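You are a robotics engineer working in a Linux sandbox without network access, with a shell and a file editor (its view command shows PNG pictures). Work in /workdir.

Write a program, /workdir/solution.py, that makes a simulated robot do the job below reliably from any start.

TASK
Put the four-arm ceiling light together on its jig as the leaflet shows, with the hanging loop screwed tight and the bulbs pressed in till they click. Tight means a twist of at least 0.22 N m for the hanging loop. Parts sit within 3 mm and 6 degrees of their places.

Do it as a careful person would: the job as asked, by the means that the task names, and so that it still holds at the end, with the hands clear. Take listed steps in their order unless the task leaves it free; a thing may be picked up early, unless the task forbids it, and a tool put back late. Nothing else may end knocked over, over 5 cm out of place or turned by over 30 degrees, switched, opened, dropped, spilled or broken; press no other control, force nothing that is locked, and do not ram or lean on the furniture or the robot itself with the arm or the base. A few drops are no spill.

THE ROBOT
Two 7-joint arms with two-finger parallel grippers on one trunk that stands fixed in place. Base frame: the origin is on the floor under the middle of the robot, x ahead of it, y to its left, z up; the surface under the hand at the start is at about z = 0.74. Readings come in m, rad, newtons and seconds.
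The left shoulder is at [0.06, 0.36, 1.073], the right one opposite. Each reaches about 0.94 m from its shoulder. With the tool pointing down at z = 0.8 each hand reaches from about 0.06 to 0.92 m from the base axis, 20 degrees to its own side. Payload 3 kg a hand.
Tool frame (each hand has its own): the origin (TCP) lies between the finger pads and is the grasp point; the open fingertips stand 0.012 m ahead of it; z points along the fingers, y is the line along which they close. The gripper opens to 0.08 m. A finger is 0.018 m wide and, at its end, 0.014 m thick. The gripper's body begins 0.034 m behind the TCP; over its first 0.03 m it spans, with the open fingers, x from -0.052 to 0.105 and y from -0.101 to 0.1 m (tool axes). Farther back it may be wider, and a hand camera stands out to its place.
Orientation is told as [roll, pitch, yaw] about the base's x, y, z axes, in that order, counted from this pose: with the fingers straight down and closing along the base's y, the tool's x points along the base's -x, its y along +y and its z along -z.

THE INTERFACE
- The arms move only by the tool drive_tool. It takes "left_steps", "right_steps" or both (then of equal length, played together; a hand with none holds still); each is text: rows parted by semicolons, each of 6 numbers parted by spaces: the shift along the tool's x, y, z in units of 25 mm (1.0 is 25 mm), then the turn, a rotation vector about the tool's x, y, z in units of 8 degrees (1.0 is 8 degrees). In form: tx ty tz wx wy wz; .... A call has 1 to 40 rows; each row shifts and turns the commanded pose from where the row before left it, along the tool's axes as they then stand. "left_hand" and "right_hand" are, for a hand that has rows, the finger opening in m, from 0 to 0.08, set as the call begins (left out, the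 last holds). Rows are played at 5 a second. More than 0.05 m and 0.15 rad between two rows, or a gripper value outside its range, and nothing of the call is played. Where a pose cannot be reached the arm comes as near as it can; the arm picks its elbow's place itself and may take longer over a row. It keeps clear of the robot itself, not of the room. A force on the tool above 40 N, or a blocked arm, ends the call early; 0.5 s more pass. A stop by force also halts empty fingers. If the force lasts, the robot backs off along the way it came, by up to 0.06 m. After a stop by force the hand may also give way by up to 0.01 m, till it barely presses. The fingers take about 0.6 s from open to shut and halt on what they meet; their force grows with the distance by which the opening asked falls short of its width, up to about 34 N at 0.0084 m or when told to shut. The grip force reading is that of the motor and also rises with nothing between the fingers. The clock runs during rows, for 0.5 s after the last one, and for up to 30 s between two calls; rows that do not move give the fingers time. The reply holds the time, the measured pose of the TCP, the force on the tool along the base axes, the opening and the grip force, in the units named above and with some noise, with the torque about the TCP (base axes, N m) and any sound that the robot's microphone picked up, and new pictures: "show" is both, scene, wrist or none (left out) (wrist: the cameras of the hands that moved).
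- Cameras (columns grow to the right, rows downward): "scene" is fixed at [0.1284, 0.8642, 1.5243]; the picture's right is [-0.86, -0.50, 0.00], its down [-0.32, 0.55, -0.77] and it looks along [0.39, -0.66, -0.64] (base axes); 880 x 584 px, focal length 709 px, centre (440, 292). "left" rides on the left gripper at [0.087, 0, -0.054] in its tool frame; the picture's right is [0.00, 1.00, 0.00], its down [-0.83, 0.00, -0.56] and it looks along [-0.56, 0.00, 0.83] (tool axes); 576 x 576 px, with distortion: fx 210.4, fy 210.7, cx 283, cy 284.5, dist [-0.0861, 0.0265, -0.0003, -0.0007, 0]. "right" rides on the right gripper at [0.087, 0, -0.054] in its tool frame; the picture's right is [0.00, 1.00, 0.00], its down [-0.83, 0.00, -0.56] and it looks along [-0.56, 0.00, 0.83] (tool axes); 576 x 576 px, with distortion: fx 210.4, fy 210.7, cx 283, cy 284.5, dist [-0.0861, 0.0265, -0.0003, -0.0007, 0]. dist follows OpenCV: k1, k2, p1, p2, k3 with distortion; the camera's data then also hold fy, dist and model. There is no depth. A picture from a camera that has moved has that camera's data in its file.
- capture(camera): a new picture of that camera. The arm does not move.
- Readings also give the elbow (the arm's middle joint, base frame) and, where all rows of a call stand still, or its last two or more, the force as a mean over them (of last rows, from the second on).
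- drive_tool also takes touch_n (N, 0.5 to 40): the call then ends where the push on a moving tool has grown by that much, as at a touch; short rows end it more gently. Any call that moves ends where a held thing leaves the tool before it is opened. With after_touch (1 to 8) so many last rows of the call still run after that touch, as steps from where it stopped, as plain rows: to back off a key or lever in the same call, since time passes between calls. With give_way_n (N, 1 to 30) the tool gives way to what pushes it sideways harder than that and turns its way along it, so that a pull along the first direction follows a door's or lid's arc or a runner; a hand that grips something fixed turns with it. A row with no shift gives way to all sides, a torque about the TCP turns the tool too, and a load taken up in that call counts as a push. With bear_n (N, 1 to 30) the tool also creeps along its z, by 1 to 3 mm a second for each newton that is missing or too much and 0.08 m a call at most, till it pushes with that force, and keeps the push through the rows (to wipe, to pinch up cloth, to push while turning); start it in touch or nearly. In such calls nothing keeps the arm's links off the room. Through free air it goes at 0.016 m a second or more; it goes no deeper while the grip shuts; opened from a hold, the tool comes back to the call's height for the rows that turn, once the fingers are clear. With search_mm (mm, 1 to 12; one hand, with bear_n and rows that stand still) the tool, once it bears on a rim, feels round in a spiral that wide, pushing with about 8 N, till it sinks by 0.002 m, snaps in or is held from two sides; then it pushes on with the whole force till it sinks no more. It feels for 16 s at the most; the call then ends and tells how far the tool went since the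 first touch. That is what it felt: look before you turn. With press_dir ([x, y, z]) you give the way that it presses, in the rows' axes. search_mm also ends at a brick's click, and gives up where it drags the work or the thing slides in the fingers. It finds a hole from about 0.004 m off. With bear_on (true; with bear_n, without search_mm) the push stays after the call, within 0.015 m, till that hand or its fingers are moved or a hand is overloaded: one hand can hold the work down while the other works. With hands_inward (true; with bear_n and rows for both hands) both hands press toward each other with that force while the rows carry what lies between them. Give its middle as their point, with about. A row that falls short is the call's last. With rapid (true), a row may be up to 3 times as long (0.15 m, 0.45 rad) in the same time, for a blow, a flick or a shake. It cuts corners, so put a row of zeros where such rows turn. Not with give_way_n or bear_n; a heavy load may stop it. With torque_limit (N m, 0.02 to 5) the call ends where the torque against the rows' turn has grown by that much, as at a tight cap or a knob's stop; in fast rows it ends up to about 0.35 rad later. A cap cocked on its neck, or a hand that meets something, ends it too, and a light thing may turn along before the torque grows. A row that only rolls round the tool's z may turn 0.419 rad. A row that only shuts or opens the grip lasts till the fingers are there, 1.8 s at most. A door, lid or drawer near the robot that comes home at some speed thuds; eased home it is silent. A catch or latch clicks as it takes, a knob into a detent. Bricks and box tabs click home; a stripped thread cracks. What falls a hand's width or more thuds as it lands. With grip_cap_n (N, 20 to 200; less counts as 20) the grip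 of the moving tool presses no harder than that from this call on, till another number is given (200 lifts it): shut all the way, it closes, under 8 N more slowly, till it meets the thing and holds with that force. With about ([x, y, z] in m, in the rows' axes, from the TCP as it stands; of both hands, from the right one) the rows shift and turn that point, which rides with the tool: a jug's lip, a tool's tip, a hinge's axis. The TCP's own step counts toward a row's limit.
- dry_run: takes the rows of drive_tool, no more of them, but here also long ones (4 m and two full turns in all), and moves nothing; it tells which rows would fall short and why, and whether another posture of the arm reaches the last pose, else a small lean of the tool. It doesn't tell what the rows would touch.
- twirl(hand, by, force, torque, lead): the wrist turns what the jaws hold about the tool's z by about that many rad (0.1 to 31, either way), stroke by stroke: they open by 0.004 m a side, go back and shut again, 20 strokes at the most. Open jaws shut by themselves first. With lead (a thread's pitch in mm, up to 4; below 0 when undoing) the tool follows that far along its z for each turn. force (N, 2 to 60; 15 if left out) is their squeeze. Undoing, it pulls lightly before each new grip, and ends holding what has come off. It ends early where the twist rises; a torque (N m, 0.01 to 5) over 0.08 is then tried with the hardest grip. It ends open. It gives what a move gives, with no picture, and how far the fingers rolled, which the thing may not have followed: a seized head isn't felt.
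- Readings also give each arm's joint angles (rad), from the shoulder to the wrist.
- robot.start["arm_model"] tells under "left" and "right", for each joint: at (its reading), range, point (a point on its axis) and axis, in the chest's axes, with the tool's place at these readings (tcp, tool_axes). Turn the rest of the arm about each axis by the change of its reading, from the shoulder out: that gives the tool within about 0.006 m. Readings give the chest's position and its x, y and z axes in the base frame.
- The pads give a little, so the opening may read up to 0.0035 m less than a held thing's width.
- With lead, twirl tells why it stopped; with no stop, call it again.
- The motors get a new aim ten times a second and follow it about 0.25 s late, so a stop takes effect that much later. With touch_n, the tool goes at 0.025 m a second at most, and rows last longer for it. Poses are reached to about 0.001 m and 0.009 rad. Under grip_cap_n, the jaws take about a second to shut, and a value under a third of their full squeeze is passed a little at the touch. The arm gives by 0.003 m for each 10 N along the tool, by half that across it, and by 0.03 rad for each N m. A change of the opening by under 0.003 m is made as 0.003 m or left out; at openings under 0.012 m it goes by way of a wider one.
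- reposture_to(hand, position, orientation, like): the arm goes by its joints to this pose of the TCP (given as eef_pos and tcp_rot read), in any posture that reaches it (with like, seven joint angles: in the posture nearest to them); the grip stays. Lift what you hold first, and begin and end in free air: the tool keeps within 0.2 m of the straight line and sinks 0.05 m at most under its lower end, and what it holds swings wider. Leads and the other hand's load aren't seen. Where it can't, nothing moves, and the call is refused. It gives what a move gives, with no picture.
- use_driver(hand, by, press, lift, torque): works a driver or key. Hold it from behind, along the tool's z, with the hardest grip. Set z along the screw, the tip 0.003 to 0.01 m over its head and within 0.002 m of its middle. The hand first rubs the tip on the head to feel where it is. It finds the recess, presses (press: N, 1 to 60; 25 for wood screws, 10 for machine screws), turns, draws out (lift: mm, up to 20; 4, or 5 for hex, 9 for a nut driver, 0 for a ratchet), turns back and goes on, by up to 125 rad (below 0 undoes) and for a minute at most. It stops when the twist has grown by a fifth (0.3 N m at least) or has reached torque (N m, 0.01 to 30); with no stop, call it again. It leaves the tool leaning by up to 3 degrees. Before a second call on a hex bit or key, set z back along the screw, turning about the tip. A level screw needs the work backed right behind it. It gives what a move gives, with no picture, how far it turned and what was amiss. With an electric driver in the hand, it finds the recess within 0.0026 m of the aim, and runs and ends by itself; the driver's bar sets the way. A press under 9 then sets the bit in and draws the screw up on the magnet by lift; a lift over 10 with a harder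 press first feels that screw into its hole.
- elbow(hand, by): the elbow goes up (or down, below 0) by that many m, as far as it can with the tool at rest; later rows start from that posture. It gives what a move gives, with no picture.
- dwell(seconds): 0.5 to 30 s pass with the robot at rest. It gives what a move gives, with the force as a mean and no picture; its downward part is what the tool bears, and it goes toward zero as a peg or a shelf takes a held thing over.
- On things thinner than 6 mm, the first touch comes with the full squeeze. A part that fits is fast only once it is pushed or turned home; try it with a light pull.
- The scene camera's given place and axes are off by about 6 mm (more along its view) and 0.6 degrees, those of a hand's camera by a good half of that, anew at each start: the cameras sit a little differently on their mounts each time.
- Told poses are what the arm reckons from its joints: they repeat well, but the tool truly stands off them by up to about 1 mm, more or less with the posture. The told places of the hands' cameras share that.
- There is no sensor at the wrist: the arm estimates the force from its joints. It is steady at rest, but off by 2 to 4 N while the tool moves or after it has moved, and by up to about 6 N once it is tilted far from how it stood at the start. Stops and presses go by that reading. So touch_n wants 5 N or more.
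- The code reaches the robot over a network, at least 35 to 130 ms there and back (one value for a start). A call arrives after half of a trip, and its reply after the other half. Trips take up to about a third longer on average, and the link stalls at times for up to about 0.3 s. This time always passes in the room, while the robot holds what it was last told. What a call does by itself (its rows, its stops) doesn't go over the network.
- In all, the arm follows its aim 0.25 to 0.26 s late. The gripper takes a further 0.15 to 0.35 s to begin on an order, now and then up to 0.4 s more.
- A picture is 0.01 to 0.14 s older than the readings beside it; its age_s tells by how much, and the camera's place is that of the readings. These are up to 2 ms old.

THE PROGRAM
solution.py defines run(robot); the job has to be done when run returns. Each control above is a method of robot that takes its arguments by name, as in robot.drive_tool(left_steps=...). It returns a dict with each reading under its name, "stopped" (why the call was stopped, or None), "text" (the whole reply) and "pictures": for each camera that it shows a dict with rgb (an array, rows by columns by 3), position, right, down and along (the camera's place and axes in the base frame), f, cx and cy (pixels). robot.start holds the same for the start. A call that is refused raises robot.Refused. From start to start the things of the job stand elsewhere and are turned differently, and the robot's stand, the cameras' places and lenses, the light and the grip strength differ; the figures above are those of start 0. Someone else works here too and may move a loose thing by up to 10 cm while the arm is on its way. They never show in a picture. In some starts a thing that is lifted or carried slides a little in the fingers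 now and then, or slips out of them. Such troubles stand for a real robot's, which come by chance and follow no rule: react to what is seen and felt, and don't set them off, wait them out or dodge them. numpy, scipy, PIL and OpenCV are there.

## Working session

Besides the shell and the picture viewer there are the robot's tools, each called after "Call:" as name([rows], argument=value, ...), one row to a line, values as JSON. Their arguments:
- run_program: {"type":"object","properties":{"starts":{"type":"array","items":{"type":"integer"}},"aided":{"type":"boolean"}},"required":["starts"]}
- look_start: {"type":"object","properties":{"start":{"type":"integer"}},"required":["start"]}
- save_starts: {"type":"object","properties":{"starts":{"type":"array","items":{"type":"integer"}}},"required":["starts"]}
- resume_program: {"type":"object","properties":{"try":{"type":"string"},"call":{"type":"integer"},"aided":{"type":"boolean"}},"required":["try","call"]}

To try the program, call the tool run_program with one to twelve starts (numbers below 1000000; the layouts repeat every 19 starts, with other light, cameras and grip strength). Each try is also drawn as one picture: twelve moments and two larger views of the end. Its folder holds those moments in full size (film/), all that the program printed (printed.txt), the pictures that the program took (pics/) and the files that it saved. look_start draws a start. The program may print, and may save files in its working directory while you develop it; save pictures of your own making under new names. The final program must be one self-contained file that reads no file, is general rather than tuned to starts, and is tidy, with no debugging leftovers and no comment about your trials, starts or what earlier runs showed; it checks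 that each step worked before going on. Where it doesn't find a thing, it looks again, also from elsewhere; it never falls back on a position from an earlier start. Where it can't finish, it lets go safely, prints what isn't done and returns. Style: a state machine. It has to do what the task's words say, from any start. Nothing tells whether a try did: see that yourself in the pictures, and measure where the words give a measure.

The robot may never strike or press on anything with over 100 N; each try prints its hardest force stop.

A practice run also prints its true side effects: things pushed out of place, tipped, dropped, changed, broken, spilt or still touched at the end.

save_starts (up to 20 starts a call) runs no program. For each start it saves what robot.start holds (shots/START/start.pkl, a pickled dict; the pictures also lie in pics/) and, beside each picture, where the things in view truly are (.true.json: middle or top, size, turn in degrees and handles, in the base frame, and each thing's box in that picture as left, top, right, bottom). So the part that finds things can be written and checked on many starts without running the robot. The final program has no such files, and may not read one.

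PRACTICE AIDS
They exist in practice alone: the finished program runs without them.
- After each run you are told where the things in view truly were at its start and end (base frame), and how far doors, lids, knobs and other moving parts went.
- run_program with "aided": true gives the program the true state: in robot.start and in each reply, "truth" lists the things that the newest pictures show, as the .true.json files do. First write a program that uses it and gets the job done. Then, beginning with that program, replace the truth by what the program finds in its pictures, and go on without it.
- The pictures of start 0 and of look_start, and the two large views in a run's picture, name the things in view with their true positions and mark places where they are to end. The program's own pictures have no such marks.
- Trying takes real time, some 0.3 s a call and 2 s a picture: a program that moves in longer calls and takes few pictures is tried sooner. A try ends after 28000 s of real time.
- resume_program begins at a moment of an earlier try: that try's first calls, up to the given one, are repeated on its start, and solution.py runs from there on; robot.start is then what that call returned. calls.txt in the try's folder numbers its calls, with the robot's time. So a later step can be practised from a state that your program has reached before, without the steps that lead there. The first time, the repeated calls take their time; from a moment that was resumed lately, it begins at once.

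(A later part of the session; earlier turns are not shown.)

View /workdir/dev/a.png

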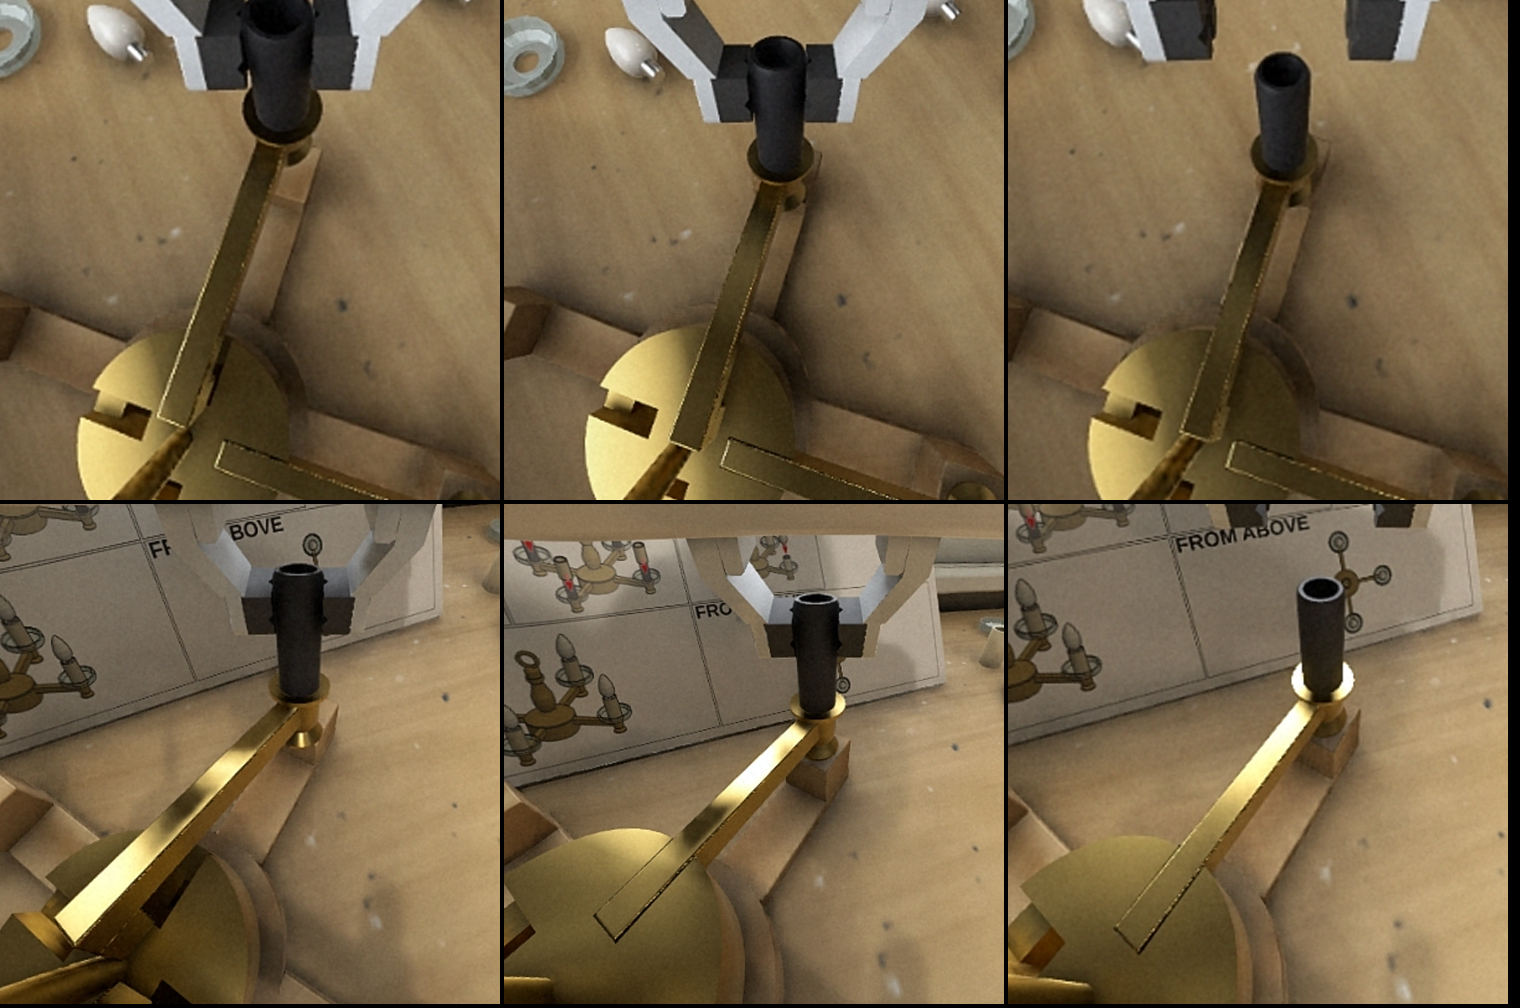

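```bash
cd /workdir && cat src/i_plan.py
```

```text
# ---------------------------------------------------------------- planning

class Grip:
    """A way to hold a part, in millimetres and degrees.

    along, out, aside: where the tool stands: along the part's axis, along its x, and along the line of closing.
    skew: by how much the fingers are turned from closing square across a lying part.
    tips: how far they stay over the bench at least.
    flat: whether they must close square to the plane of a standing part.
    fits: whether the part can be put on the light like this, or only be moved."""

    def __init__(self, along, width, pitch, gap, cost, fits, out=0, aside=0, skew=0, tips=2, flat=False):
        self.point, self.width, self.aside, self.tips = np.array([out, 0, along]) * MM, width * MM, aside * MM, tips * MM
        self.pitch, self.skew, self.cost, self.fits, self.flat = pitch * DEG, skew * DEG, cost, fits, flat
        self.opening = min(self.width + 2 * gap * MM, 0.08)

    def tool(self, place, yaw):
        rotation = tool_rotation(yaw, self.pitch)
        if stands(place):
            rotation = turn(turn_onto(Z, place[:3, 2])) @ rotation
        point = apply(place, self.point) + rotation[:, 1] * self.aside
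        lowest = BENCH + self.tips - (finger_sections(self.opening)[:, 0] @ rotation[2]).min()
        return pose(np.r_[point[:2], max(point[2], lowest)], rotation)

    def tools(self, place):
        if stands(place) and not self.flat:
            return [self.tool(place, yaw) for yaw in YAWS]
        yaw = heading(place[:3, 0 if stands(place) else 2]) + self.skew
        return [self.tool(place, yaw), self.tool(place, yaw + math.pi)]

    def trouble(self, tool, thing, terrain):
        """What a pose costs over its crowding.  The fingertips must reach under the middle of a lying part."""
        under = np.inf if stands(thing.place) else apply(thing.place, self.point)[2] - BENCH - self.tips
        return 0.0 if under > 3.5 * MM else 8.0 if under > 2 * MM else np.inf

    def follow(self, tool, before, place):
        """The pose of the tool that was planned for one place of the part, for a place near it."""
        axis = 0 if stands(before) else 2
        return self.tool(place, yaw_of(tool) + heading(place[:3, axis]) - heading(before[:3, axis]))

    def backed_off(self, tool, by):
        """A pose on the way by which the hand comes."""
        return shifted(tool, Z * by)


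class Pinch(Grip):
    """The last resort for a part in any attitude: the hand comes along its own axis, from any side."""

    def __init__(self, shape, along, width, out=0, spins=range(0, 360, 15), lay=np.eye(3)):
        super().__init__(along, width, 0, 6, 7, False, out, tips=1)
        self.shape = shape
        self.rotations = lay @ np.array([tool_rotation(spin * DEG, pitch) for spin in spins for pitch in YAWS])

    def tools(self, place):
        rotations = place[:3, :3] @ self.rotations
        rotations = rotations[(rotations[:, 2, 2] < -0.5) & (np.abs(rotations[:, 2, 1]) < 0.6)]
        point = apply(place, self.point)
        tips = (rotations[:, 2] @ finger_sections(self.opening).reshape(-1, 3).T).min(1)
        raised = np.maximum(BENCH + self.tips - tips - point[2], 0)[:, None]
        on_pads = (np.abs(raised * rotations[:, 2]) < [11 * MM, 3 * MM, 11 * MM]).all(1)
        tools = [pose(origin, rotation) for origin, rotation in zip(point + Z * raised[on_pads], rotations[on_pads])]
        return np.reshape([tool for tool in tools if self.passes(inverse(tool) @ place)], (-1, 4, 4))

    def passes(self, hold):
        """Whether the open hand slides over the part without touching it."""
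        x, y, z = apply(hold, self.shape.points).T
        fingers = (np.abs(x) < 13 * MM) & (np.abs(y) > self.opening / 2 - MM) & (z < 15 * MM)
        return not np.any(fingers | (z < np.where(np.abs(x) < 29 * MM, -31 * MM, -41 * MM)))

    def trouble(self, tool, thing, terrain):
        way = np.array([self.backed_off(tool, HOVER * share) for share in (0.25, 0.5, 1)])
        return crowding(way, terrain, finger_points(self.opening)).max()

    def follow(self, tool, before, place):
        return place @ inverse(before) @ tool

    def backed_off(self, tool, by):
        return tool @ pose(-Z * by)


class Drag(Grip):
    """No grip at all: the shut fingertips press on top of a low part to drag it."""

    def __init__(self):
        super().__init__(0, 0, 0, 0, 5, False)

    def tools(self, points):
        """Poses in which the tips rest on the top of a part, or on either end of its ridge."""
        ridge = points[points[:, 2] > points[:, 2].max() - 4 * MM]
        top = ridge[ridge[:, 2] > ridge[:, 2].max() - MM].mean(0)
        along = (ridge - top) @ np.linalg.svd(ridge - ridge.mean(0), full_matrices=False)[2][0]
        ends = [max(ridge[side > side.max() - 5 * MM], key=lambda point: point[2]) for side in (along, -along)]
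        tips, tools = finger_sections(0)[:, 0].reshape(-1, 3), []
        for yaw, pitch, roll in itertools.product(YAWS, (*LEANS, 55, 62), (0, -22, 22)):
            rotation = tool_rotation(yaw, pitch * DEG) @ turn(X * roll * DEG)
            corners = tips @ rotation.T
            lowest = corners[corners[:, 2] < corners[:, 2].min() + MM].mean(0)
            tools += [(pose(point - lowest, rotation), 1.5 * (point is not top) + 2 * (roll != 0)) for point in (top, *ends)]
        return map(np.array, zip(*tools))

    def follow(self, tool, before, place):
        return shifted(tool, (place - before)[:3, 3])


HOVER = 0.07    # the distance from which a part is measured before it is taken
LEANS = (0, -20, 20, -35, 35, 45)
SLIGHT = (0, -12, 12)
YAWS = np.arange(24) * 15 * DEG


def grips(along, width, cost=0.0, pitches=LEANS, fitting=(), **how):
    """Grips at several pitches, with wide and narrow gaps between the open fingers and the part."""
    upright = fitting[0] if fitting else 0
    return [Grip(along, width, pitch, gap, cost + extra + 0.4 * ((pitch - upright * (pitch in fitting)) / 35) ** 2,
                 pitch in fitting, **how)
            for pitch in pitches for gap, extra in ((7, 0), (3.5, 0.8), (2, 2.5))]


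def mirrored(along, width, cost, pitches=LEANS, aside=0, skew=0, square=0, tips=2):
    return [grip for sign in (-1, 1)
            for grip in grips(along, width, cost, pitches, aside=sign * aside, skew=square + sign * skew, tips=tips)]


def propped(along, width):
    """Grips for a part that lies over a leg of the jig, or on the rack."""
    return grips(along, width, 3, tips=10) + grips(along, width, 4, tips=17)


STANDING_GRIPS = {
    ARM: (grips(66, 16.9, fitting=LEANS)
          + [grip for out in (-45, -75) for grip in grips(19, 9, 3, out=out, flat=True)]),      # by the bar
    COLUMN: grips(79, 24, fitting=LEANS),
    LOOP: grips(40, 6, fitting=LEANS, flat=True),
    DISH: (grips(17, 57.4, fitting=LEANS)
           + grips(0, 57.4, 1.5, tips=10)                   # over a leg of the jig
           + mirrored(0, 4.5, 3, SLIGHT, aside=26.5, tips=10)),     # by the wall
    TUBE: grips(34, 23.5, fitting=LEANS) + grips(47, 23.5, 1.5, (0, -20, 20))}
LYING_GRIPS = {
    ARM: (grips(62, 16.9, fitting=(45,)) + mirrored(62, 24, 2, skew=25)
          + [grip for out in (-35, -55, -75) for grip in grips(18.7, 11, 2, out=out, skew=90, tips=1)]),
    COLUMN: grips(42, 33.6, 0, (*LEANS, 55), (55, 45)) + grips(80, 24, 1.5, (45,), (45,)),
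    DISH: grips(10, 57.4, fitting=(45,)),
    TUBE: grips(30, 23.5, fitting=(45,)) + grips(20.6, 41.2, 1.5, skew=90) + propped(30, 23.5),
    LOOP: (grips(8, 20.9, fitting=(45,)) + mirrored(6, 25, 1.5, skew=25)
           + grips(3, 20.9, 1) + grips(-2, 20.9, 2) + mirrored(0, 25, 2.5, skew=25)     # by the foot of its nut
           + propped(4, 20.9) + mirrored(4, 25, 4, skew=25, tips=10)
           + grips(31.7, 32.2, 2, SLIGHT, tips=1) + mirrored(31.7, 32.2, 2, SLIGHT, skew=35, tips=1)    # by the ring
           + grips(24, 47.8, 3, skew=90, tips=1)),          # end to end
    BULB: (grips(29, 24.8, fitting=(45, 35)) + mirrored(28, 31, 1.5, skew=25) + propped(27, 24.8)
           + grips(3, 9.4, 2)                               # by the cap
           + grips(29.2, 58.5, 2.5, skew=90) + mirrored(29.2, 58.5, 4, skew=10, square=90)
           + mirrored(29.2, 73, 5, aside=7, square=90) + mirrored(29.2, 73, 5, aside=7, skew=10, square=90)
           + mirrored(29.2, 73, 5, aside=7, skew=-10, square=90))}


PINCHES = [Pinch(ARM, 66, 16.9), Pinch(ARM, 45, 16.9),
           *[Pinch(ARM, 18.7, 11, out, range(0, 360, 90), turn(Y * math.pi / 2)) for out in (-30, -50, -70)],
           Pinch(COLUMN, 79, 24), Pinch(COLUMN, 42, 33.6), Pinch(COLUMN, 1.5, 76),
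           Pinch(LOOP, 7, 20.9), Pinch(LOOP, 31.7, 32.2, spins=range(0, 360, 90)),
           Pinch(DISH, 6, 57.4), Pinch(DISH, 13, 57.4),
           *[Pinch(TUBE, along, 23.5) for along in (8, 20, 33)], Pinch(BULB, 28, 24.8), Pinch(BULB, 7, 9.4)]


def stands(place):
    return place[2, 2] > 0.7


def flipped(place):
    return place[2, 2] < -0.7


def grips_for(shape, place):
    usual = {} if flipped(place) else STANDING_GRIPS if stands(place) else LYING_GRIPS
    return usual.get(shape, []) + [pinch for pinch in PINCHES if pinch.shape is shape]


class Move:
    """A plan to take a thing with a hand and to put it at a goal: on a seat of the light, or aside.

    With a taker, the thing is handed over on the way, and that hand puts it at the goal."""

    def __init__(self, cost=np.inf, thing=None, hand=None, grip=None, tool=None, goal=None, seat=None, taker=None):
        self.cost, self.thing, self.hand, self.grip, self.tool = cost, thing, hand, grip, tool
        self.goal, self.seat, self.taker = goal, seat, taker
        self.missed = None      # the seat, if the thing would not go onto it

    @property
    def hold(self):
        """The pose of the thing in the tool frame."""
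        return inverse(self.tool) @ self.thing.place


def cheapest(moves):
    return min([Move(), *moves], key=lambda move: move.cost)


def takes(hands, thing, terrain, fitting=False, enough=0.0):
    """The ways in which the hands can take a thing, the best first.

    Grips that cost more in themselves than one already found, by over enough, are left out."""
    choice, moves = [grip for grip in grips_for(thing.shape, thing.place) if grip.fits or not fitting], []
    covered = 15 * terrain.overhangs(thing)
    for tier in sorted({int(grip.cost) for grip in choice}):
        if cheapest(moves).cost + enough < tier + covered:
            break
        batch = [(grip, np.array(grip.tools(thing.place))) for grip in choice if int(grip.cost) == tier]
        used = [grip for grip, tools in batch for _ in tools]
        costs = np.concatenate([grip.cost + crowding(tools, terrain, finger_points(grip.opening)) for grip, tools in batch])
        tools = np.vstack([tools for _, tools in batch])
        for k in np.flatnonzero(costs < np.inf):
            costs[k] += used[k].trouble(tools[k], thing, terrain)
        for hand in hands:
            totals = strain(hand, tools, terrain, costs + covered + 0.25 * hand.parked)
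            moves += [Move(cost, thing, hand, grip, tool) for cost, grip, tool in zip(totals, used, tools) if cost < np.inf]
    return sorted(moves, key=lambda move: move.cost)


def distinct(moves, count):
    """The first moves that differ in their hand or in how the thing sits in it, apart from a round thing's turn."""
    chosen = []
    for move in moves:
        axes = slice(0 if move.thing.shape is ARM else 2, 3)
        if len(chosen) < count and all(other.hand is not move.hand or np.abs(other.hold - move.hold)[:3, axes].max() > 0.1
                                       for other in chosen):
            chosen.append(move)
    return chosen


def best_seating(hand, shape, holds, seats, terrain):
    """Of all holds (with their costs), seats and turns on them the least awkward: its cost, hold, goal and seat."""
    spins = [pose(rotation=turn(Z * yaw)) for yaw in ([0] if shape is ARM else YAWS)]
    ways = [(k, seat.place @ spin, seat) for k in range(len(holds)) for seat in seats for spin in spins]
    tools = np.array([goal @ inverse(holds[k][1]) for k, goal, _ in ways])
    costs = crowding(tools, terrain, seats=np.array([goal[:3, 3] for _, goal, _ in ways]))
    costs = strain(hand, tools, terrain, costs + [holds[k][0] for k, _, _ in ways])
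    return costs.min(), *ways[costs.argmin()]


def plan_fitting(hands, thing, seats, terrain):
    """The best move that takes a thing straight to one of the seats."""
    best, options = Move(), takes(hands, thing, terrain, True, 2)
    if thing.shape is ARM:
        for move in options:
            move.cost += 2.5 * (move.hold[0, 0] > 0.55)     # its bar would be hidden behind the fingers
    options = distinct(sorted(options, key=lambda move: move.cost), 80 if thing.shape is ARM else 8)
    for hand in hands:
        own = [move for move in options if move.hand is hand and move.cost < best.cost]
        if own:
            cost, k, goal, seat = best_seating(hand, thing.shape, [(m.cost, m.hold) for m in own], seats, terrain)
            best = cheapest([best, Move(cost, thing, hand, own[k].grip, own[k].tool, goal, seat)])
    return best


def open_spots(terrain, bare, radius, middle):
    """Spots of the bare bench with room for a thing of this radius, the roomiest and nearest first."""
    room = cv2.distanceTransform(np.uint8(np.pad(bare & (terrain.top == 0), 1)), cv2.DIST_L2, 5)[1:-1, 1:-1] * CELL
    spots = MAP_LOW + np.argwhere(np.ones_like(room[::10, ::10])) * 10 * CELL
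    room = room[::10, ::10].ravel() - radius
    worth = np.where(room > 0.025, np.minimum(room, 0.07) - 0.06 * np.linalg.norm(spots - middle[:2], axis=1), -np.inf)
    chosen = []
    while len(chosen) < 16 and worth.max() > -np.inf:
        chosen.append(spots[worth.argmax()])
        worth[np.linalg.norm(spots - chosen[-1], axis=1) < 0.085] = -np.inf
    return chosen


def equal_holds(take):
    """The hold of a take; for a pinched round part those turns of it in which the fingers close along its x."""
    if not isinstance(take.grip, Pinch) or take.thing.shape not in ROUND:
        return [take.hold]
    return [take.hold @ pose(rotation=turn(Z * (heading(take.hold[1]) + half))) for half in (0, math.pi)]


def plan_aside(hands, thing, seats, terrain, later_terrain, bare):
    """The best move that sets a thing down where it can be taken later and fitted to one of the seats."""
    options, best = distinct(takes(hands, thing, terrain, enough=2), 16), Move()
    spots = open_spots(later_terrain, bare, thing.shape.radius, thing.middle) if options else []
    for rest in [rest for rest in RESTS if rest.shape is thing.shape and rest.slack <= 1 and spots]:
        places = np.array([rest.at(spot, yaw) for spot in spots for yaw in YAWS[::2]])
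        if stands(thing.place) and not stands(places[0]):
            continue
        later = cost_from(hands, thing.shape, places, seats, later_terrain) + thing.set_aside * (rest is thing.rest)
        later += np.linalg.norm(places[:, :2, 3] - thing.middle[:2], axis=1)
        for take, hold in [(take, hold) for take in options for hold in equal_holds(take)]:
            tools, fingers = places @ inverse(hold), finger_points(take.grip.opening)
            if take.cost + later.min() + 0.3 < best.cost and apply(tools[0], fingers)[:, 2].min() > BENCH - 0.012:
                costs = strain(take.hand, tools, terrain, take.cost + later + crowding(tools, terrain, fingers))
                goal = tools[costs.argmin()] @ take.hold
                best = cheapest([best, Move(costs.min(), thing, take.hand, take.grip, take.tool, goal)])
    return best


def free_slides(points, terrain, lengths):
    """The level shifts by which a part with these points can slide without meeting anything."""
    floor = Terrain(terrain.clutter, terrain.things, max(points[:, 2].max() + 4 * MM, BENCH + 0.04))
    slides = [level(yaw) * length for length in lengths for yaw in YAWS]
    return [slide for slide in slides
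            if floor.room(points + np.linspace(unit(slide) * 6 * MM, slide, 8)[:, None] + Z * 3 * MM).min() >= 0]


def way_out(hand, thing, terrain):
    """The shortest level shift that brings a part in the fingers from under the sill or the light; zero if it is free."""
    points = apply(thing.place, thing.shape.points)
    under_sill = points[:, 0].max() + 0.015 - SILL
    if under_sill <= 0 and terrain.overhangs(thing):
        for slide in free_slides(points, terrain, (0.015, 0.03, 0.045, 0.06)):
            tools = np.array([shifted(hand.aim, slide * share + Z * 4 * MM) for share in (0.5, 1)])
            room = strain(hand, tools, terrain, crowding(tools, terrain, finger_points(round(hand.width, 3))))
            if room.max() < np.inf and terrain.room(points[None] + slide + Z * 4 * MM)[0] > 0:
                return slide
    return -X * max(under_sill, 0)


def plan_dragging(hands, thing, terrain, bare):
    """The best move that drags a low part to where it is easier to take."""
    drag, best, points, fingers = Drag(), Move(), apply(thing.place, thing.shape.points), finger_points(0)
    if points[:, 2].max() > BENCH + 0.036:
        return best
    tools, costs = drag.tools(points)
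    costs += drag.cost + 5 * (1 + tools[:, 2, 2])
    starts = costs + crowding(tools, terrain, fingers)
    starts = np.min([strain(hand, tools, terrain, starts) for hand in hands], 0)
    likely = [k for k in np.argsort(starts)[:60] if starts[k] < np.inf]
    for shift in free_slides(points, terrain, (0.06, 0.03)) if likely else []:
        if not bare.ravel()[cells_of(thing.middle + shift)]:
            continue
        ways = [np.array([shifted(tool, shift * share - Z * 3 * MM) for tool in tools[likely]]) for share in (0, 0.5, 1)]
        rolling = 0 if stands(thing.place) else 5 * abs(np.cross(unit(shift), thing.place[:3, 2])[2])
        totals = np.max([crowding(way, terrain, fingers) for way in ways], 0) + costs[likely] + rolling
        totals = np.array([np.maximum(*[strain(hand, way, terrain, totals) for way in ways[::2]]) for hand in hands])
        if totals.min() < best.cost:
            which, k = np.unravel_index(totals.argmin(), totals.shape)
            moved = Thing(thing.rest, shifted(thing.place, shift))
            cost = totals.min() + cheapest(takes(hands, moved, terrain)).cost
            best = cheapest([best, Move(cost, thing, hands[which], drag, tools[likely[k]], moved.place)])
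    return best


def plan_turning_over(hands, thing, terrain, bare):
    """The best move that takes a dish from behind and lets the other hand set it down the right way up."""
    places = np.array([UPRIGHT[DISH].at(spot, yaw) for yaw in YAWS[::2]
                       for spot in open_spots(terrain, bare, DISH.radius, thing.middle)]).reshape(-1, 4, 4)
    tools, options, best = places @ inverse(HANDED_OVER), takes(hands, thing, terrain), Move()
    for giver, taker in (hands, hands[::-1]):
        take = cheapest(move for move in options if move.hand is giver and move.hold[2, 2] > 0.98)
        if take.thing and len(places):
            costs = strain(taker, tools, terrain, take.cost + crowding(tools, terrain, finger_points(0.072)))
            best = cheapest([best, Move(costs.min(), thing, giver, take.grip, take.tool, places[costs.argmin()], taker=taker)])
    return best


HANDED_OVER = inverse(STANDING_GRIPS[DISH][0].tool(pose(Z * BENCH), 0)) @ pose(Z * BENCH)     # a dish in the taker's hand


def cost_from(hands, shape, places, seats, terrain):
    """What it would cost the better hand to fit a part from each of the places (twelve headings at each spot)."""
    if flipped(places[0]):
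        return np.full(len(places), 8.0)
    choice = sorted(grips_for(shape, places[0]), key=lambda grip: (not grip.fits, grip.cost))
    tools = np.array([choice[0].tool(place, heading(place[:3, 0 if stands(place) else 2])) for place in places])
    room = crowding(tools, terrain, finger_points(choice[0].opening))
    taking = np.array([strain(hand, tools, terrain, room) for hand in hands])
    holds = [(0, inverse(tools[0]) @ places[0])]
    if stands(places[0]):
        taking = np.repeat(taking.reshape(len(hands), -1, 12).min(2), 12, 1)
        holds = [(grip.cost, inverse(tool) @ places[0]) for grip in choice[:3]
                 for tool in grip.tools(places[0])[:None if shape is ARM else 1]]
    seating = np.minimum([best_seating(hand, shape, holds, seats, terrain)[0] for hand in hands], 30)
    return (taking + seating[:, None]).min(0) - 0.9 * max(seating.min() - 4, 0)


def viewpoints(hands, spot, terrain, count):
    """The hand that can best look at a spot from several sides, with its poses."""
    spot = np.r_[spot[:2], max(BENCH, spot[2] - 0.1)]
    tools = np.array([pose(spot + Z * height - back * level(yaw), tool_rotation(yaw))
                      for back, height in ((0.04, 0.16), (0.05, 0.23), (0.17, 0.19), (0.28, 0.24)) for yaw in YAWS])
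    eyes = tools[:, :3, 3] + 0.087 * tools[:, :3, 0]
    near = crowding(tools, terrain, finger_points(0.08)) + 6 * np.linalg.norm(eyes - spot, axis=1)
    choices = []
    for hand in hands:
        costs, chosen, total = strain(hand, tools, terrain, near), [], 0
        for _ in range(count):
            best = costs.argmin()
            chosen, total = chosen + [tools[best]] * int(costs[best] < np.inf), total + min(costs[best], 20)
            costs = costs + 3 * np.exp(-(np.linalg.norm(eyes - eyes[best], axis=1) / 0.12) ** 2)
        order = np.argsort(hand.chain.solve(chosen)[0][:, 6]) if chosen else []
        choices.append((total + 1.5 * hand.parked, hand, [chosen[k] for k in order]))
    return min(choices, key=lambda choice: choice[0])[1:]


def plan_pushing(hands, point, terrain):
    """The hand that can best press straight down on a point with the tip of one shut finger, and its pose."""
    tools = np.array([pose(point + Z * 12 * MM + level(yaw + math.pi / 2) * 7 * MM, tool_rotation(yaw)) for yaw in YAWS])
    costs = np.array([strain(hand, tools, terrain, crowding(tools, terrain) + hand.parked) for hand in hands])
    which, best = np.unravel_index(costs.argmin(), costs.shape)
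    return hands[which], tools[best]


def plan_screwing(hands, ring, terrain):
    """The hand that can best turn the loop in half turns, and the yaw at which its strokes end."""
    tools = np.array([pose(ring, tool_rotation(yaw)) for yaw in YAWS])
    choices = []
    for hand in hands:
        costs = strain(hand, tools, terrain, crowding(tools, terrain))
        for k, yaw in enumerate(YAWS):
            choices.append((np.roll(costs, 3 - k)[:17].max(), hand, yaw))
    return min(choices, key=lambda choice: choice[0])[1:]
```

```bash
cd /workdir && cat src/f_find.py; python dev/st.py
```

```text
# ----------------------------------------------------------------- finding

LAYERS = np.array([3, 8, 13, 19, 26, 33, 40, 52, 66, 146]) * MM
GRID = 3 * MM
HINT = 0.32     # the share of its outline from which a match is worth a closer look


class Rest:
    """One way in which a shape rests on the bench.

    tilt, roll: degrees by which its axis leans from the vertical, and by which it is turned about that axis.
    period: the turn about the vertical after which it looks the same (0 if it is round).
    spins: turns about the vertical that its colours alone cannot tell apart.
    lowest: the height from which its colour stands out against the bench.
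    slack: how freely its height and slope may vary, as when it is propped on something.
    sure: the share of its outline that the pictures must show.
    raised: the height of what it stands on."""

    def __init__(self, shape, tilt=0, roll=0, period=360, spins=(0,), lowest=0.0, slack=None, sure=0.45, raised=0.0):
        self.shape, self.period, self.spins, self.sure = shape, period * DEG, spins, sure
        self.slack = float(tilt != 0) if slack is None else slack
        self.place = pose(rotation=turn(X * tilt * DEG) @ turn(Z * roll * DEG))
        corner = apply(self.place, shape.points)[:, 2].min() if tilt else 0
        self.place[:3, 3] = np.r_[-apply(self.place, shape.middle)[:2], raised - corner]
        self.probes = self.pick_probes(LAYERS[LAYERS > lowest])

    def pick_probes(self, layers):
        """For each of its colours, points on the layers that should have it and points that should not."""
        ticks = np.arange(-self.shape.radius - 9 * MM, self.shape.radius + 9 * MM, 2 * MM)
        points = np.stack(np.meshgrid(ticks, ticks, layers), -1).reshape(-1, 3)
        own = apply(inverse(self.place), points)
        away = self.shape.distance(own)
        plan = apply(self.place, self.shape.points[self.shape.colours != WOOD])[:, :2]
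        aside = cKDTree(plan).query(points[:, :2])[0] > 3.5 * MM
        chance, probes = np.random.default_rng(0), []
        for colour in {solid.colour for solid in self.shape.solids} - {WOOD}:
            near = np.min([s.distance(own) for s in self.shape.solids if s.colour == colour], 0)
            inside = points[(near < -0.6 * MM) & (away > -8 * MM) & (away < 0)]
            outside = points[aside & (near > 4 * MM) & (near < 10 * MM)]
            probes.append((colour, *[chance.permutation(p)[:60] for p in (inside, outside)]))
        return probes

    def at(self, spot, yaw):
        return pose(np.r_[spot[:2], BENCH], turn(Z * yaw)) @ self.place

    def ways(self, place, off, slack=1.0):
        """The ways in which a pose of this rest may be wrong, if it is known to about off."""
        middle, slack = apply(place, self.shape.middle), slack * self.slack
        ways = shifts(X * off, Y * off)
        if self.period:
            ways += turns(middle, Z * off / self.shape.radius)
        if slack:
            level_axes = [unit(np.cross(Z, place[:3, 2]))] if abs(place[2, 2]) < 0.7 else [X, Y]
            ways += shifts(Z * slack * MM) + turns(middle, *np.array(level_axes) * slack * 4 * DEG)
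            ways += turns(middle, place[:3, 2] * slack ** 2 * 2 * DEG) if self.shape in (ARM, LOOP) else []
        return ways


class Thing:
    """A thing of known shape where it was last seen."""

    def __init__(self, rest, place, score=0.0):
        self.rest, self.shape, self.place, self.score = rest, rest.shape, place, score
        self.set_aside = 0      # how often it has been put down elsewhere

    @property
    def middle(self):
        return apply(self.place, self.shape.middle)

    @property
    def sure(self):
        return self.score > self.rest.sure

    def overlaps(self, other, share, gap=2 * MM):
        if np.linalg.norm(self.middle - other.middle) > self.shape.radius + other.shape.radius:
            return False
        return any(np.mean(b.shape.distance(apply(inverse(b.place) @ a.place, a.shape.points)) < gap) > share
                   for a, b in ((self, other), (other, self)))

    def floats(self, others):
        """Whether nothing would hold it up where it is."""
        high = apply(self.place, self.shape.points)[:, 2].min() > BENCH + 0.025
        return high and not any(self.overlaps(other, 0, 4 * MM) for other in others)


def agreement(views, depths, low, high, heights, cell):
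    """Layer by layer over a grid: the mean colours of the views that see each point, and their weight."""
    grid = np.stack(np.meshgrid(*[np.arange(a, b, cell) for a, b in zip(low, high)], [0], indexing="ij"), -1)
    grid = grid[:, :, 0].astype(np.float32)
    for height in heights:
        grid[..., 2] = BENCH + height
        total, weights = np.zeros((*grid.shape[:2], 4), np.float32), np.zeros(grid.shape[:2], np.float32)
        for view, depth in zip(views, depths):
            bounds = np.clip((view.eye[:2, None] + [-0.6, 0.6] - np.c_[low]) / cell, 0, None).astype(int)
            area = slice(*bounds[0]), slice(*bounds[1])
            uv, offset = view.project(grid[area]), grid[area] - view.eye.astype(np.float32)
            square = np.einsum("ijk,ijk->ij", offset, offset)
            weight = (sample(depth, uv, cv2.INTER_NEAREST) ** 2 > square) / (1 + (square / 0.2) ** 4)
            total[area] += sample(view.colours, uv) * weight[..., None]
            weights[area] += weight
        yield total / (weights[..., None] + 0.02), weights


class Layers:
    """The colours that the views agree on over a part of the bench, apart from the known things."""

    RIM = 48    # cells added round the grid

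    def __init__(self, views, low, high, known):
        self.low = np.array(low)
        agreed, striking = [], []
        for mean, weights in agreement(views, [view.free_depth(known) for view in views], low, high, LAYERS, GRID):
            mean = cv2.copyMakeBorder(mean[..., :3], *[self.RIM] * 4, cv2.BORDER_REPLICATE)
            agreed.append(np.uint8(mean))
            striking.append(np.uint8(mean - 0.8 * cv2.blur(mean, (41, 41)) > 70))
        self.agreed, self.striking = (np.moveaxis(maps, -1, 0).copy() for maps in (agreed, striking))
        self.size = weights.shape

    def matches(self, rest):
        """The poses at which a resting shape suits the colours, each with its score."""
        best, best_yaw = np.zeros(self.size), np.zeros(self.size)
        for yaw in np.arange(0, rest.period, 5 * MM / rest.shape.radius) if rest.period else [0.0]:
            likely = True
            for colour, inside, _ in rest.probes:
                hits = sum(self.striking[colour, k, i:i + self.size[0], j:j + self.size[1]]
                           for k, i, j in self.steps(inside[:10], yaw))
                likely = likely & (hits >= 5)
            cells = np.nonzero(likely)
            score = np.min([self.mean(colour, inside, cells, yaw) - 0.8 * self.mean(colour, outside, cells, yaw)
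                            for colour, inside, outside in rest.probes], 0)
            best_yaw[cells] = np.where(score > best[cells], yaw, best_yaw[cells])
            best[cells] = np.maximum(best[cells], score)
        peaks = np.argwhere((best == ndimage.maximum_filter(best, 11)) & (best > 0.28))
        return [(rest.at(self.low + cell * GRID, best_yaw[tuple(cell)]), best[tuple(cell)]) for cell in peaks]

    def steps(self, points, yaw):
        across = np.rint(points @ turn(Z * yaw)[:2].T / GRID).astype(int) + self.RIM
        return np.c_[np.searchsorted(LAYERS, points[:, 2]), across]

    def mean(self, colour, points, cells, yaw):
        k, i, j = self.steps(points, yaw).T
        return self.agreed[colour, k, cells[0][:, None] + i, cells[1][:, None] + j].mean(1) / 255


def within(point, low, high):
    return np.all((low < point[:2]) & (point[:2] < high))


def best_views(views, point, count=5):
    """The nearest views that show a point."""
    showing = [view for view in views if view.shows(view.project(point[None]))[0]]
    return sorted(showing, key=lambda view: np.linalg.norm(view.eye - point))[:count]


def around(things, middle, reach=0.2):
    return [(t.shape, t.place) for t in things if np.linalg.norm(t.middle - middle) < reach]


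def verify(thing, views, known):
    """Fits a thing to the nearest views, starting from several headings, and scores how well they show it.

    It takes two views.  Of four or more the worst is left out, for something unknown may stand in its way."""
    near, others = best_views(views, thing.middle), around(known, thing.middle)

    def fitted(place, count):
        return measure(thing.shape, place, near[:count], thing.rest.ways(place, 3 * MM), others)

    count = 2 if len(thing.rest.spins) > 2 else 4
    tries = [fitted(turned_about(thing.place, Z * spin * DEG, thing.middle), count) for spin in thing.rest.spins]
    place, support = max(tries, key=lambda fit: fit[1])
    if support > 0.25:
        thing.place, _ = fitted(place, len(near))
        outlines = [Outline(thing.shape, thing.place, [view], others) for view in near]
        shares = sorted((outline.support(), len(outline.levers)) for outline in outlines if len(outline.levers) >= 12)
        if len(shares) > 1:
            supports, sizes = zip(*shares[len(shares) > 3:])
            thing.score = np.average(supports, weights=sizes)


def find(views, wanted, low, high, known=()):
    """Looks between two corners of the bench for so many things of each shape, beside the known ones.

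    Returns the things that it is sure of, and those that the views only hint at."""
    layers, found, hints = None, [], []
    for rest in RESTS:
        missing = wanted.get(rest.shape, 0) - sum(thing.shape is rest.shape for thing in found)
        misses = 0
        if missing > 0 and (layers is None or found and rest.shape is LOOP):
            layers = Layers(views, low, high, [*known, *found])
        for place, _ in sorted(layers.matches(rest) if missing > 0 else [], key=lambda match: -match[1]):
            thing, others = Thing(rest, place), [*known, *found]
            if any(thing.overlaps(other, 0.3) for other in others):
                continue
            verify(thing, views, others)
            if thing.score > HINT and not any(thing.overlaps(other, 0.08) for other in others if other.shape is not RACK):
                (found if thing.sure else hints).append(thing)
            missing, misses = missing - (thing in found), misses + (thing not in found)
            if missing == 0 or misses == 10:
                break
    return found, hints


def tumbled_poses(views, shape, spot, known):
    """Poses in any attitude near a spot that suit the colours of a shape, each with its score."""
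    colours, reach = np.unique(shape.colours), 1.5 * shape.radius + 12 * MM
    corner = np.r_[spot[:2] - reach, BENCH + GRID / 2]
    layers = agreement(views, [view.free_depth(known, colours) for view in views], corner[:2], spot[:2] + reach,
                       np.arange(GRID / 2, spot[2] - BENCH + reach, GRID), GRID)
    hull = np.stack([mean + (1.8 / (weights + 0.02))[..., None] for mean, weights in layers], 2) / 255
    hull, probes = np.pad(hull, [(1, 1)] * 3 + [(0, 0)]), volume_probes(shape)
    rim = shape.points[ConvexHull(shape.points).vertices][::4] - shape.middle

    def scores(rotations, middles):
        def mean(colour, points):
            cells = (points @ rotations.transpose(0, 2, 1) + middles[:, None] - corner) / GRID + 1.5
            cells = np.clip(cells.astype(int), 0, np.array(hull.shape[:3]) - 1)
            return hull[cells[..., 0], cells[..., 1], cells[..., 2], colour].mean(1)

        lowest = (rotations[:, 2] @ rim.T).min(1) + middles[:, 2] - BENCH
        fits = [mean(colour, inside) - 0.7 * mean(colour, outside) for colour, inside, outside in probes]
        return (np.min(fits, 0) + np.mean(fits, 0)) / 2 - 60 * np.maximum(-lowest, 0) - 6 * np.clip(lowest, 0, 0.01)

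    chance = np.random.default_rng(0)
    rotations = Rotation.random(5000, random_state=0).as_matrix()
    anchors = chance.choice(probes[0][1], len(rotations))
    middles = spot + 5 * MM * chance.standard_normal((len(rotations), 3)) - np.einsum("nij,nj->ni", rotations, anchors)
    best = np.argsort(-scores(rotations, middles))[:40]
    for scatter in (1, 0.8, 0.6, 0.4, 0.3, 0.2):
        steps = scatter * chance.standard_normal((40, 50, 6)) * (np.arange(50) > 0)[:, None]
        swings = Rotation.from_rotvec(steps[..., :3].reshape(-1, 3) * 15 * DEG).as_matrix()
        rotations = swings @ np.repeat(rotations[best], 50, 0)
        middles = np.repeat(middles[best], 50, 0) + steps[..., 3:].reshape(-1, 3) * 4 * MM
        score = scores(rotations, middles)
        best = score.reshape(40, 50).argmax(1) + 50 * np.arange(40)
    return [(pose(middles[k] - rotations[k] @ shape.middle, rotations[k]), score[k]) for k in best]


@functools.lru_cache
def volume_probes(shape):
    """For each colour of a shape, points about its middle that should have it and points that should not."""
    points = shape.middle + np.random.default_rng(0).uniform(-1, 1, (200000, 3)) * (shape.radius + 9 * MM)
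    away, probes = shape.distance(points), []
    for colour in np.unique(shape.colours):
        near = np.min([solid.distance(points) for solid in shape.solids if solid.colour == colour], 0)
        inside, outside = points[(near < -0.5 * MM) & (near > -4 * MM)], points[(away > 4 * MM) & (near < 9 * MM)]
        probes.append((colour, inside[:90] - shape.middle, outside[:110] - shape.middle))
    return probes


def blotches(views, shape, low, high, known):
    """Points in space that stand out in the main colour of a shape, beside the known things."""
    colours, heights = np.unique(shape.colours), np.arange(5, 165, 10) * MM
    layers = agreement(views, [view.free_depth(known, colours) for view in views], low, high, heights, GRID)
    maps = [mean[..., colours[0]] * weights ** 2 / (weights ** 2 + 1) for mean, weights in layers]
    contrast = np.array([blur(layer, 1.3) - blur(layer, 12) for layer in maps])
    top = contrast.max(0)
    peaks = np.argwhere((top == ndimage.maximum_filter(top, 15)) & (top > 45))
    return [np.r_[low + cell * GRID, BENCH + heights[contrast[:, cell[0], cell[1]].argmax()]]
            for cell in sorted(peaks, key=lambda cell: -top[tuple(cell)])]


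def find_tumbled(views, shape, low, high, known, perches):
    """Looks for a part that has fallen and may lie on or lean against anything, or hang aslant at one of the perches.

    Returns the best match or None."""
    found = tumbled_near(views, shape, blotches(views, shape, low, high, known)[:10], known)
    found += tumbled_near(views, shape, [spot for spot in perches if within(spot, low, high)], known)
    return max(found, key=lambda thing: thing.score, default=None)


def tumbled_near(views, shape, spots, known):
    """The matches for a part in any attitude near some spots."""
    matches = []
    for spot in spots:
        if len(near := best_views(views, spot, 6)) > 1:
            matches += tumbled_poses(near, shape, spot, known)
    tried, found = [], []
    for place, score in sorted(matches, key=lambda match: -match[1]):
        place = right_way_up(shape, place)
        axes = [1, 2] if shape is ARM else [2]
        if score < 0.2 or len(tried) == 14:
            break
        if all(np.abs(place - other)[:3, axes].max() > 0.3 or apart(place[:3, 3], other[:3, 3]) > 0.012 for other in tried):
            tried.append(place)
            thing = Thing(TUMBLED[shape], place)
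            verify(thing, views, known)
            if thing.score > HINT and not thing.floats(known) and not any(thing.overlaps(other, 0.3) for other in known):
                found.append(thing)
    return found


def right_way_up(shape, place):
    """The same solid in the same place: a round one with its x level, a tube with its higher end as its top."""
    if shape not in ROUND:
        return place
    axis = place[:3, 2] * (-1 if shape is TUBE and place[2, 2] < 0 else 1)
    rotation = turn(Z * (heading(axis) + math.pi / 2)) @ turn(X * angle_between(Z, axis))
    return pose(apply(place, shape.middle) - rotation @ shape.middle, rotation)


ROUND = (COLUMN, DISH, TUBE, BULB)
RESTS = [Rest(JIG, period=0.1, spins=range(0, 90, 9), lowest=45 * MM, sure=0.36), Rest(RACK, period=90, sure=0.48),
         Rest(SLEEVE, period=0, lowest=0.1, sure=0.36),
         Rest(ARM), Rest(COLUMN, period=0), Rest(LOOP, 103, spins=range(0, 360, 30)), Rest(DISH, period=0, sure=0.42),
         Rest(BULB, 93, spins=(0, 180), sure=0.47), Rest(TUBE, period=0, lowest=35 * MM),
         Rest(LOOP, 87, spins=range(0, 360, 30), slack=2), Rest(BULB, 90, spins=(0, 180), slack=3, sure=0.47),
         Rest(ARM, 90, 4.8), Rest(ARM, -90, -4.8), Rest(COLUMN, 107.5), Rest(TUBE, 90, period=180),
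         Rest(DISH, 180, period=0), Rest(TUBE, period=0, lowest=50 * MM, slack=1.5, raised=RACK_TOP)]
UPRIGHT = {shape: Rest(shape, period=360 * (shape not in ROUND)) for shape in (ARM, LOOP, *ROUND)}
TUMBLED = {shape: Rest(shape, 90, slack=2) for shape in UPRIGHT}


def resting(shape, place):
    """The rest and pose into which a shape settles when it is let go on the bench at about this pose."""
    rest = max((rest for rest in RESTS if rest.shape is shape and rest.slack <= 1),
               key=lambda rest: 2 * rest.place[2, 2] * place[2, 2] + (shape is ARM) * rest.place[2, 1] * place[2, 1]
               - rest.place[2, 2] ** 2)
    axis = 0 if abs(rest.place[2, 2]) > 0.7 else 2
    return rest, rest.at(apply(place, shape.middle), heading(place[:3, axis]) - heading(rest.place[:3, axis]))
ARM 311 [0.37 0.57 0.58 0.62 0.65 0.75]
    (0.37, [6.7, 3.8], '044_start111', ' 137', 'ERR [ -4.1  -0.1 -11.8] tilt 0.4/18 dyaw 8.2')
    (0.52, [4.2], '044_start113', '  96', 'ERR [-0.3 -1.1  0.2] tilt 0.5/0 dyaw 0.2')
    (0.53, [4.7], '044_start113', '  63', 'ERR [-0.8 -0.7  1.5] tilt 0.5/0 dyaw -0.1')
    (0.57, [4.9], '034_start60', ' 146', 'ERR [1.4 1.3 0.8] tilt 0.9/0 dyaw -0.4')
  multi [([26.3, 3.7], '034_start60', ' 164', 0.6), ([26.0, 4.8], '034_start67', ' 120', 0.78), ([24.7, 25.2, 7.2], '042_start106', ' 186', 0.71), ([6.7, 3.8], '044_start111', ' 137', 0.37), ([13.9, 7.0], '046_start120', ' 117', 0.57)]
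COLUMN 72 [0.29 0.48 0.57 0.6  0.64 0.72]
    (0.29, [30.2, 30.1], '044_start111', ' 245', 'ERR [ -0.5  -1.9 -25.5] tilt 0.0/1')
    (0.56, [25.5, 5.9], '035_start83', ' 192', 'ERR [-0.5 -0.3  0.3] tilt 0.4/0')
    (0.58, [4.7], '036_start87', ' 272', 'ERR [-0.1 -1.3  0.8] tilt 0.4/0')
    (0.59, [4.3], '044_start113', ' 137', 'ERR [-0.7 -0.1 -0.6] tilt 0.5/0')
  multi [([26.7, 3.7], '034_start62', ' 172', 0.8), ([55.4, 4.7], '035_start72', ' 281', 0.61), ([25.5, 5.9], '035_start83', ' 192', 0.56), ([30.2, 30.1], '044_start111', ' 245', 0.29)]
LOOP 71 [0.16 0.36 0.46 0.48 0.5  0.59]
    (0.16, [4.7], '036_start84', ' 347', '')
    (0.45, [4.4], '034_start61', ' 204', '')
    (0.47, [5.2], '035_start72', ' 299', '')
    (0.48, [5.0], '030_start41', ' 218', '')
  multi [([8.5, 8.5, 5.4], '034_start66', ' 220', 0.64), ([8.8, 8.0, 5.2], '035_start77', ' 259', 0.49), ([9.2, 7.3, 4.7], '035_start81', ' 229', 0.54), ([9.3, 9.3, 3.7], '036_start88', ' 225', 0.62), ([9.2, 5.5], '036_start95', ' 177', 0.6), ([7.9, 4.8], '042_start99', ' 215', 0.64)]
DISH 278 [0.4  0.46 0.48 0.55 0.57 0.67]
    (0.4, [3.4], '042_start107', ' 459', 'ERR [ 0.   0.4 -0.2] tilt 0.5/0')
    (0.46, [3.4], '044_start115', ' 462', 'ERR [-0.6  0.2 -0.8] tilt 0.1/0')
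    (0.46, [4.3], '042_start102', ' 442', 'ERR [ 0.2 -1.1  0.1] tilt 0.2/0')
    (0.46, [4.5], '044_start118', ' 311', 'ERR [-0.4  1.   0.1] tilt 0.4/0')
  multi [([8.2, 8.1], '034_start58', ' 318', 0.66), ([11.1, 10.9], '035_start75', ' 362', 0.71), ([53.0, 53.0, 7.0], '036_start87', ' 447', 0.7)]
TUBE 272 [0.27 0.46 0.55 0.58 0.62 0.75]
    (0.27, [5.1], '044_start112', ' 490', 'ERR [-0.1  3.1 -0.4] tilt 0.0/0')
    (0.39, [4.5], '044_start114', ' 393', 'ERR [-0.4 -0.3  0.1] tilt 1.1/0')
    (0.43, [2.1], '034_start57', ' 329', 'ERR [-0.4 -0.1 -1.2] tilt 1.1/0')
    (0.47, [5.4], '035_start82', ' 449', 'ERR [ 0.2  0.7 -0.6] tilt 1.6/0')
  multi [([27.1, 4.3], '030_start38', ' 333', 0.82), ([46.4, 44.4, 4.8], '032_start56', ' 374', 0.82), ([47.1, 47.1, 5.2], '032_start59', ' 410', 0.69), ([45.7, 45.7, 4.6], '034_start60', ' 437', 0.77), ([47.9, 47.7, 5.4], '034_start61', ' 411', 0.79), ([45.9, 4.9], '034_start67', ' 415', 0.84), ([45.8, 4.7], '034_start67', ' 449', 0.76), ([46.1, 46.0, 4.3], '035_start72', ' 558', 0.57), ([19.7, 17.8], '035_start82', ' 505', 0.73), ([46.9, 46.8, 4.9], '035_start82', ' 542', 0.71), ([46.9, 46.9, 4.8], '036_start85', ' 680', 0.7), ([40.8, 4.6], '036_start87', ' 487', 0.69)]
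BULB 267 [0.14 0.46 0.48 0.52 0.55 0.65]
    (0.14, [15.1, 15.1, 5.0], '035_start72', ' 634', 'ERR [-3.1 -0.1 -0.4] tilt 0.0/0')
    (0.41, [4.9], '044_start113', ' 711', 'ERR [ 0.3 -1.1 -0.2] tilt 1.1/0')
    (0.43, [14.8, 14.8, 5.6], '035_start72', ' 690', 'ERR [ 0.7  2.2 -0. ] tilt 0.5/0')
    (0.47, [6.6], '042_start102', ' 610', 'ERR [-0.2 -0.1  0.1] tilt 0.8/0')
  multi [([14.2, 14.2, 5.6], '030_start48', ' 533', 0.67), ([6.5, 6.4], '030_start54', ' 555', 0.53), ([14.1, 14.1, 4.2], '032_start48', ' 523', 0.63), ([13.5, 13.6, 4.6], '034_start60', ' 542', 0.55), ([14.2, 14.2, 5.2], '034_start60', ' 626', 0.61), ([15.3, 15.3, 5.1], '034_start61', ' 494', 0.48), ([14.7, 14.7, 5.9], '034_start65', ' 551', 0.59), ([6.9, 5.0], '034_start66', ' 475', 0.63), ([10.4, 10.4, 1.6], '034_start67', ' 540', 0.52), ([14.1, 5.7], '034_start69', ' 482', 0.65), ([15.1, 15.1, 5.0], '035_start72', ' 634', 0.14), ([14.8, 14.8, 5.6], '035_start72', ' 690', 0.43)]
hold ARM 680 [0.18 0.51 0.55 0.59 0.61 0.7 ]
hold COLUMN 172 [0.58 0.6  0.61 0.64 0.68 0.77]
hold LOOP 148 [0.47 0.49 0.5  0.54 0.58 0.68]
hold DISH 636 [0.29 0.34 0.37 0.41 0.45 0.58]
hold TUBE 629 [0.19 0.42 0.49 0.54 0.58 0.7 ]
hold BULB 563 [0.29 0.36 0.37 0.39 0.42 0.55]
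hold None 3 [0.6  0.6  0.6  0.6  0.61 0.63]
seat ARM 949 [0.37 0.42 0.44 0.47 0.5  0.59]
seat COLUMN 240 [0.32 0.34 0.37 0.4  0.42 0.53]
seat LOOP 219 [0.29 0.31 0.31 0.53 0.56 0.65]
seat DISH 842 [0.23 0.42 0.46 0.52 0.58 0.71]
seat TUBE 820 [0.31 0.39 0.44 0.52 0.57 0.72]
seat BULB 828 [0.18 0.37 0.43 0.51 0.54 0.66]
seat None 3 [0.61 0.61 0.61 0.61 0.61 0.61]
```

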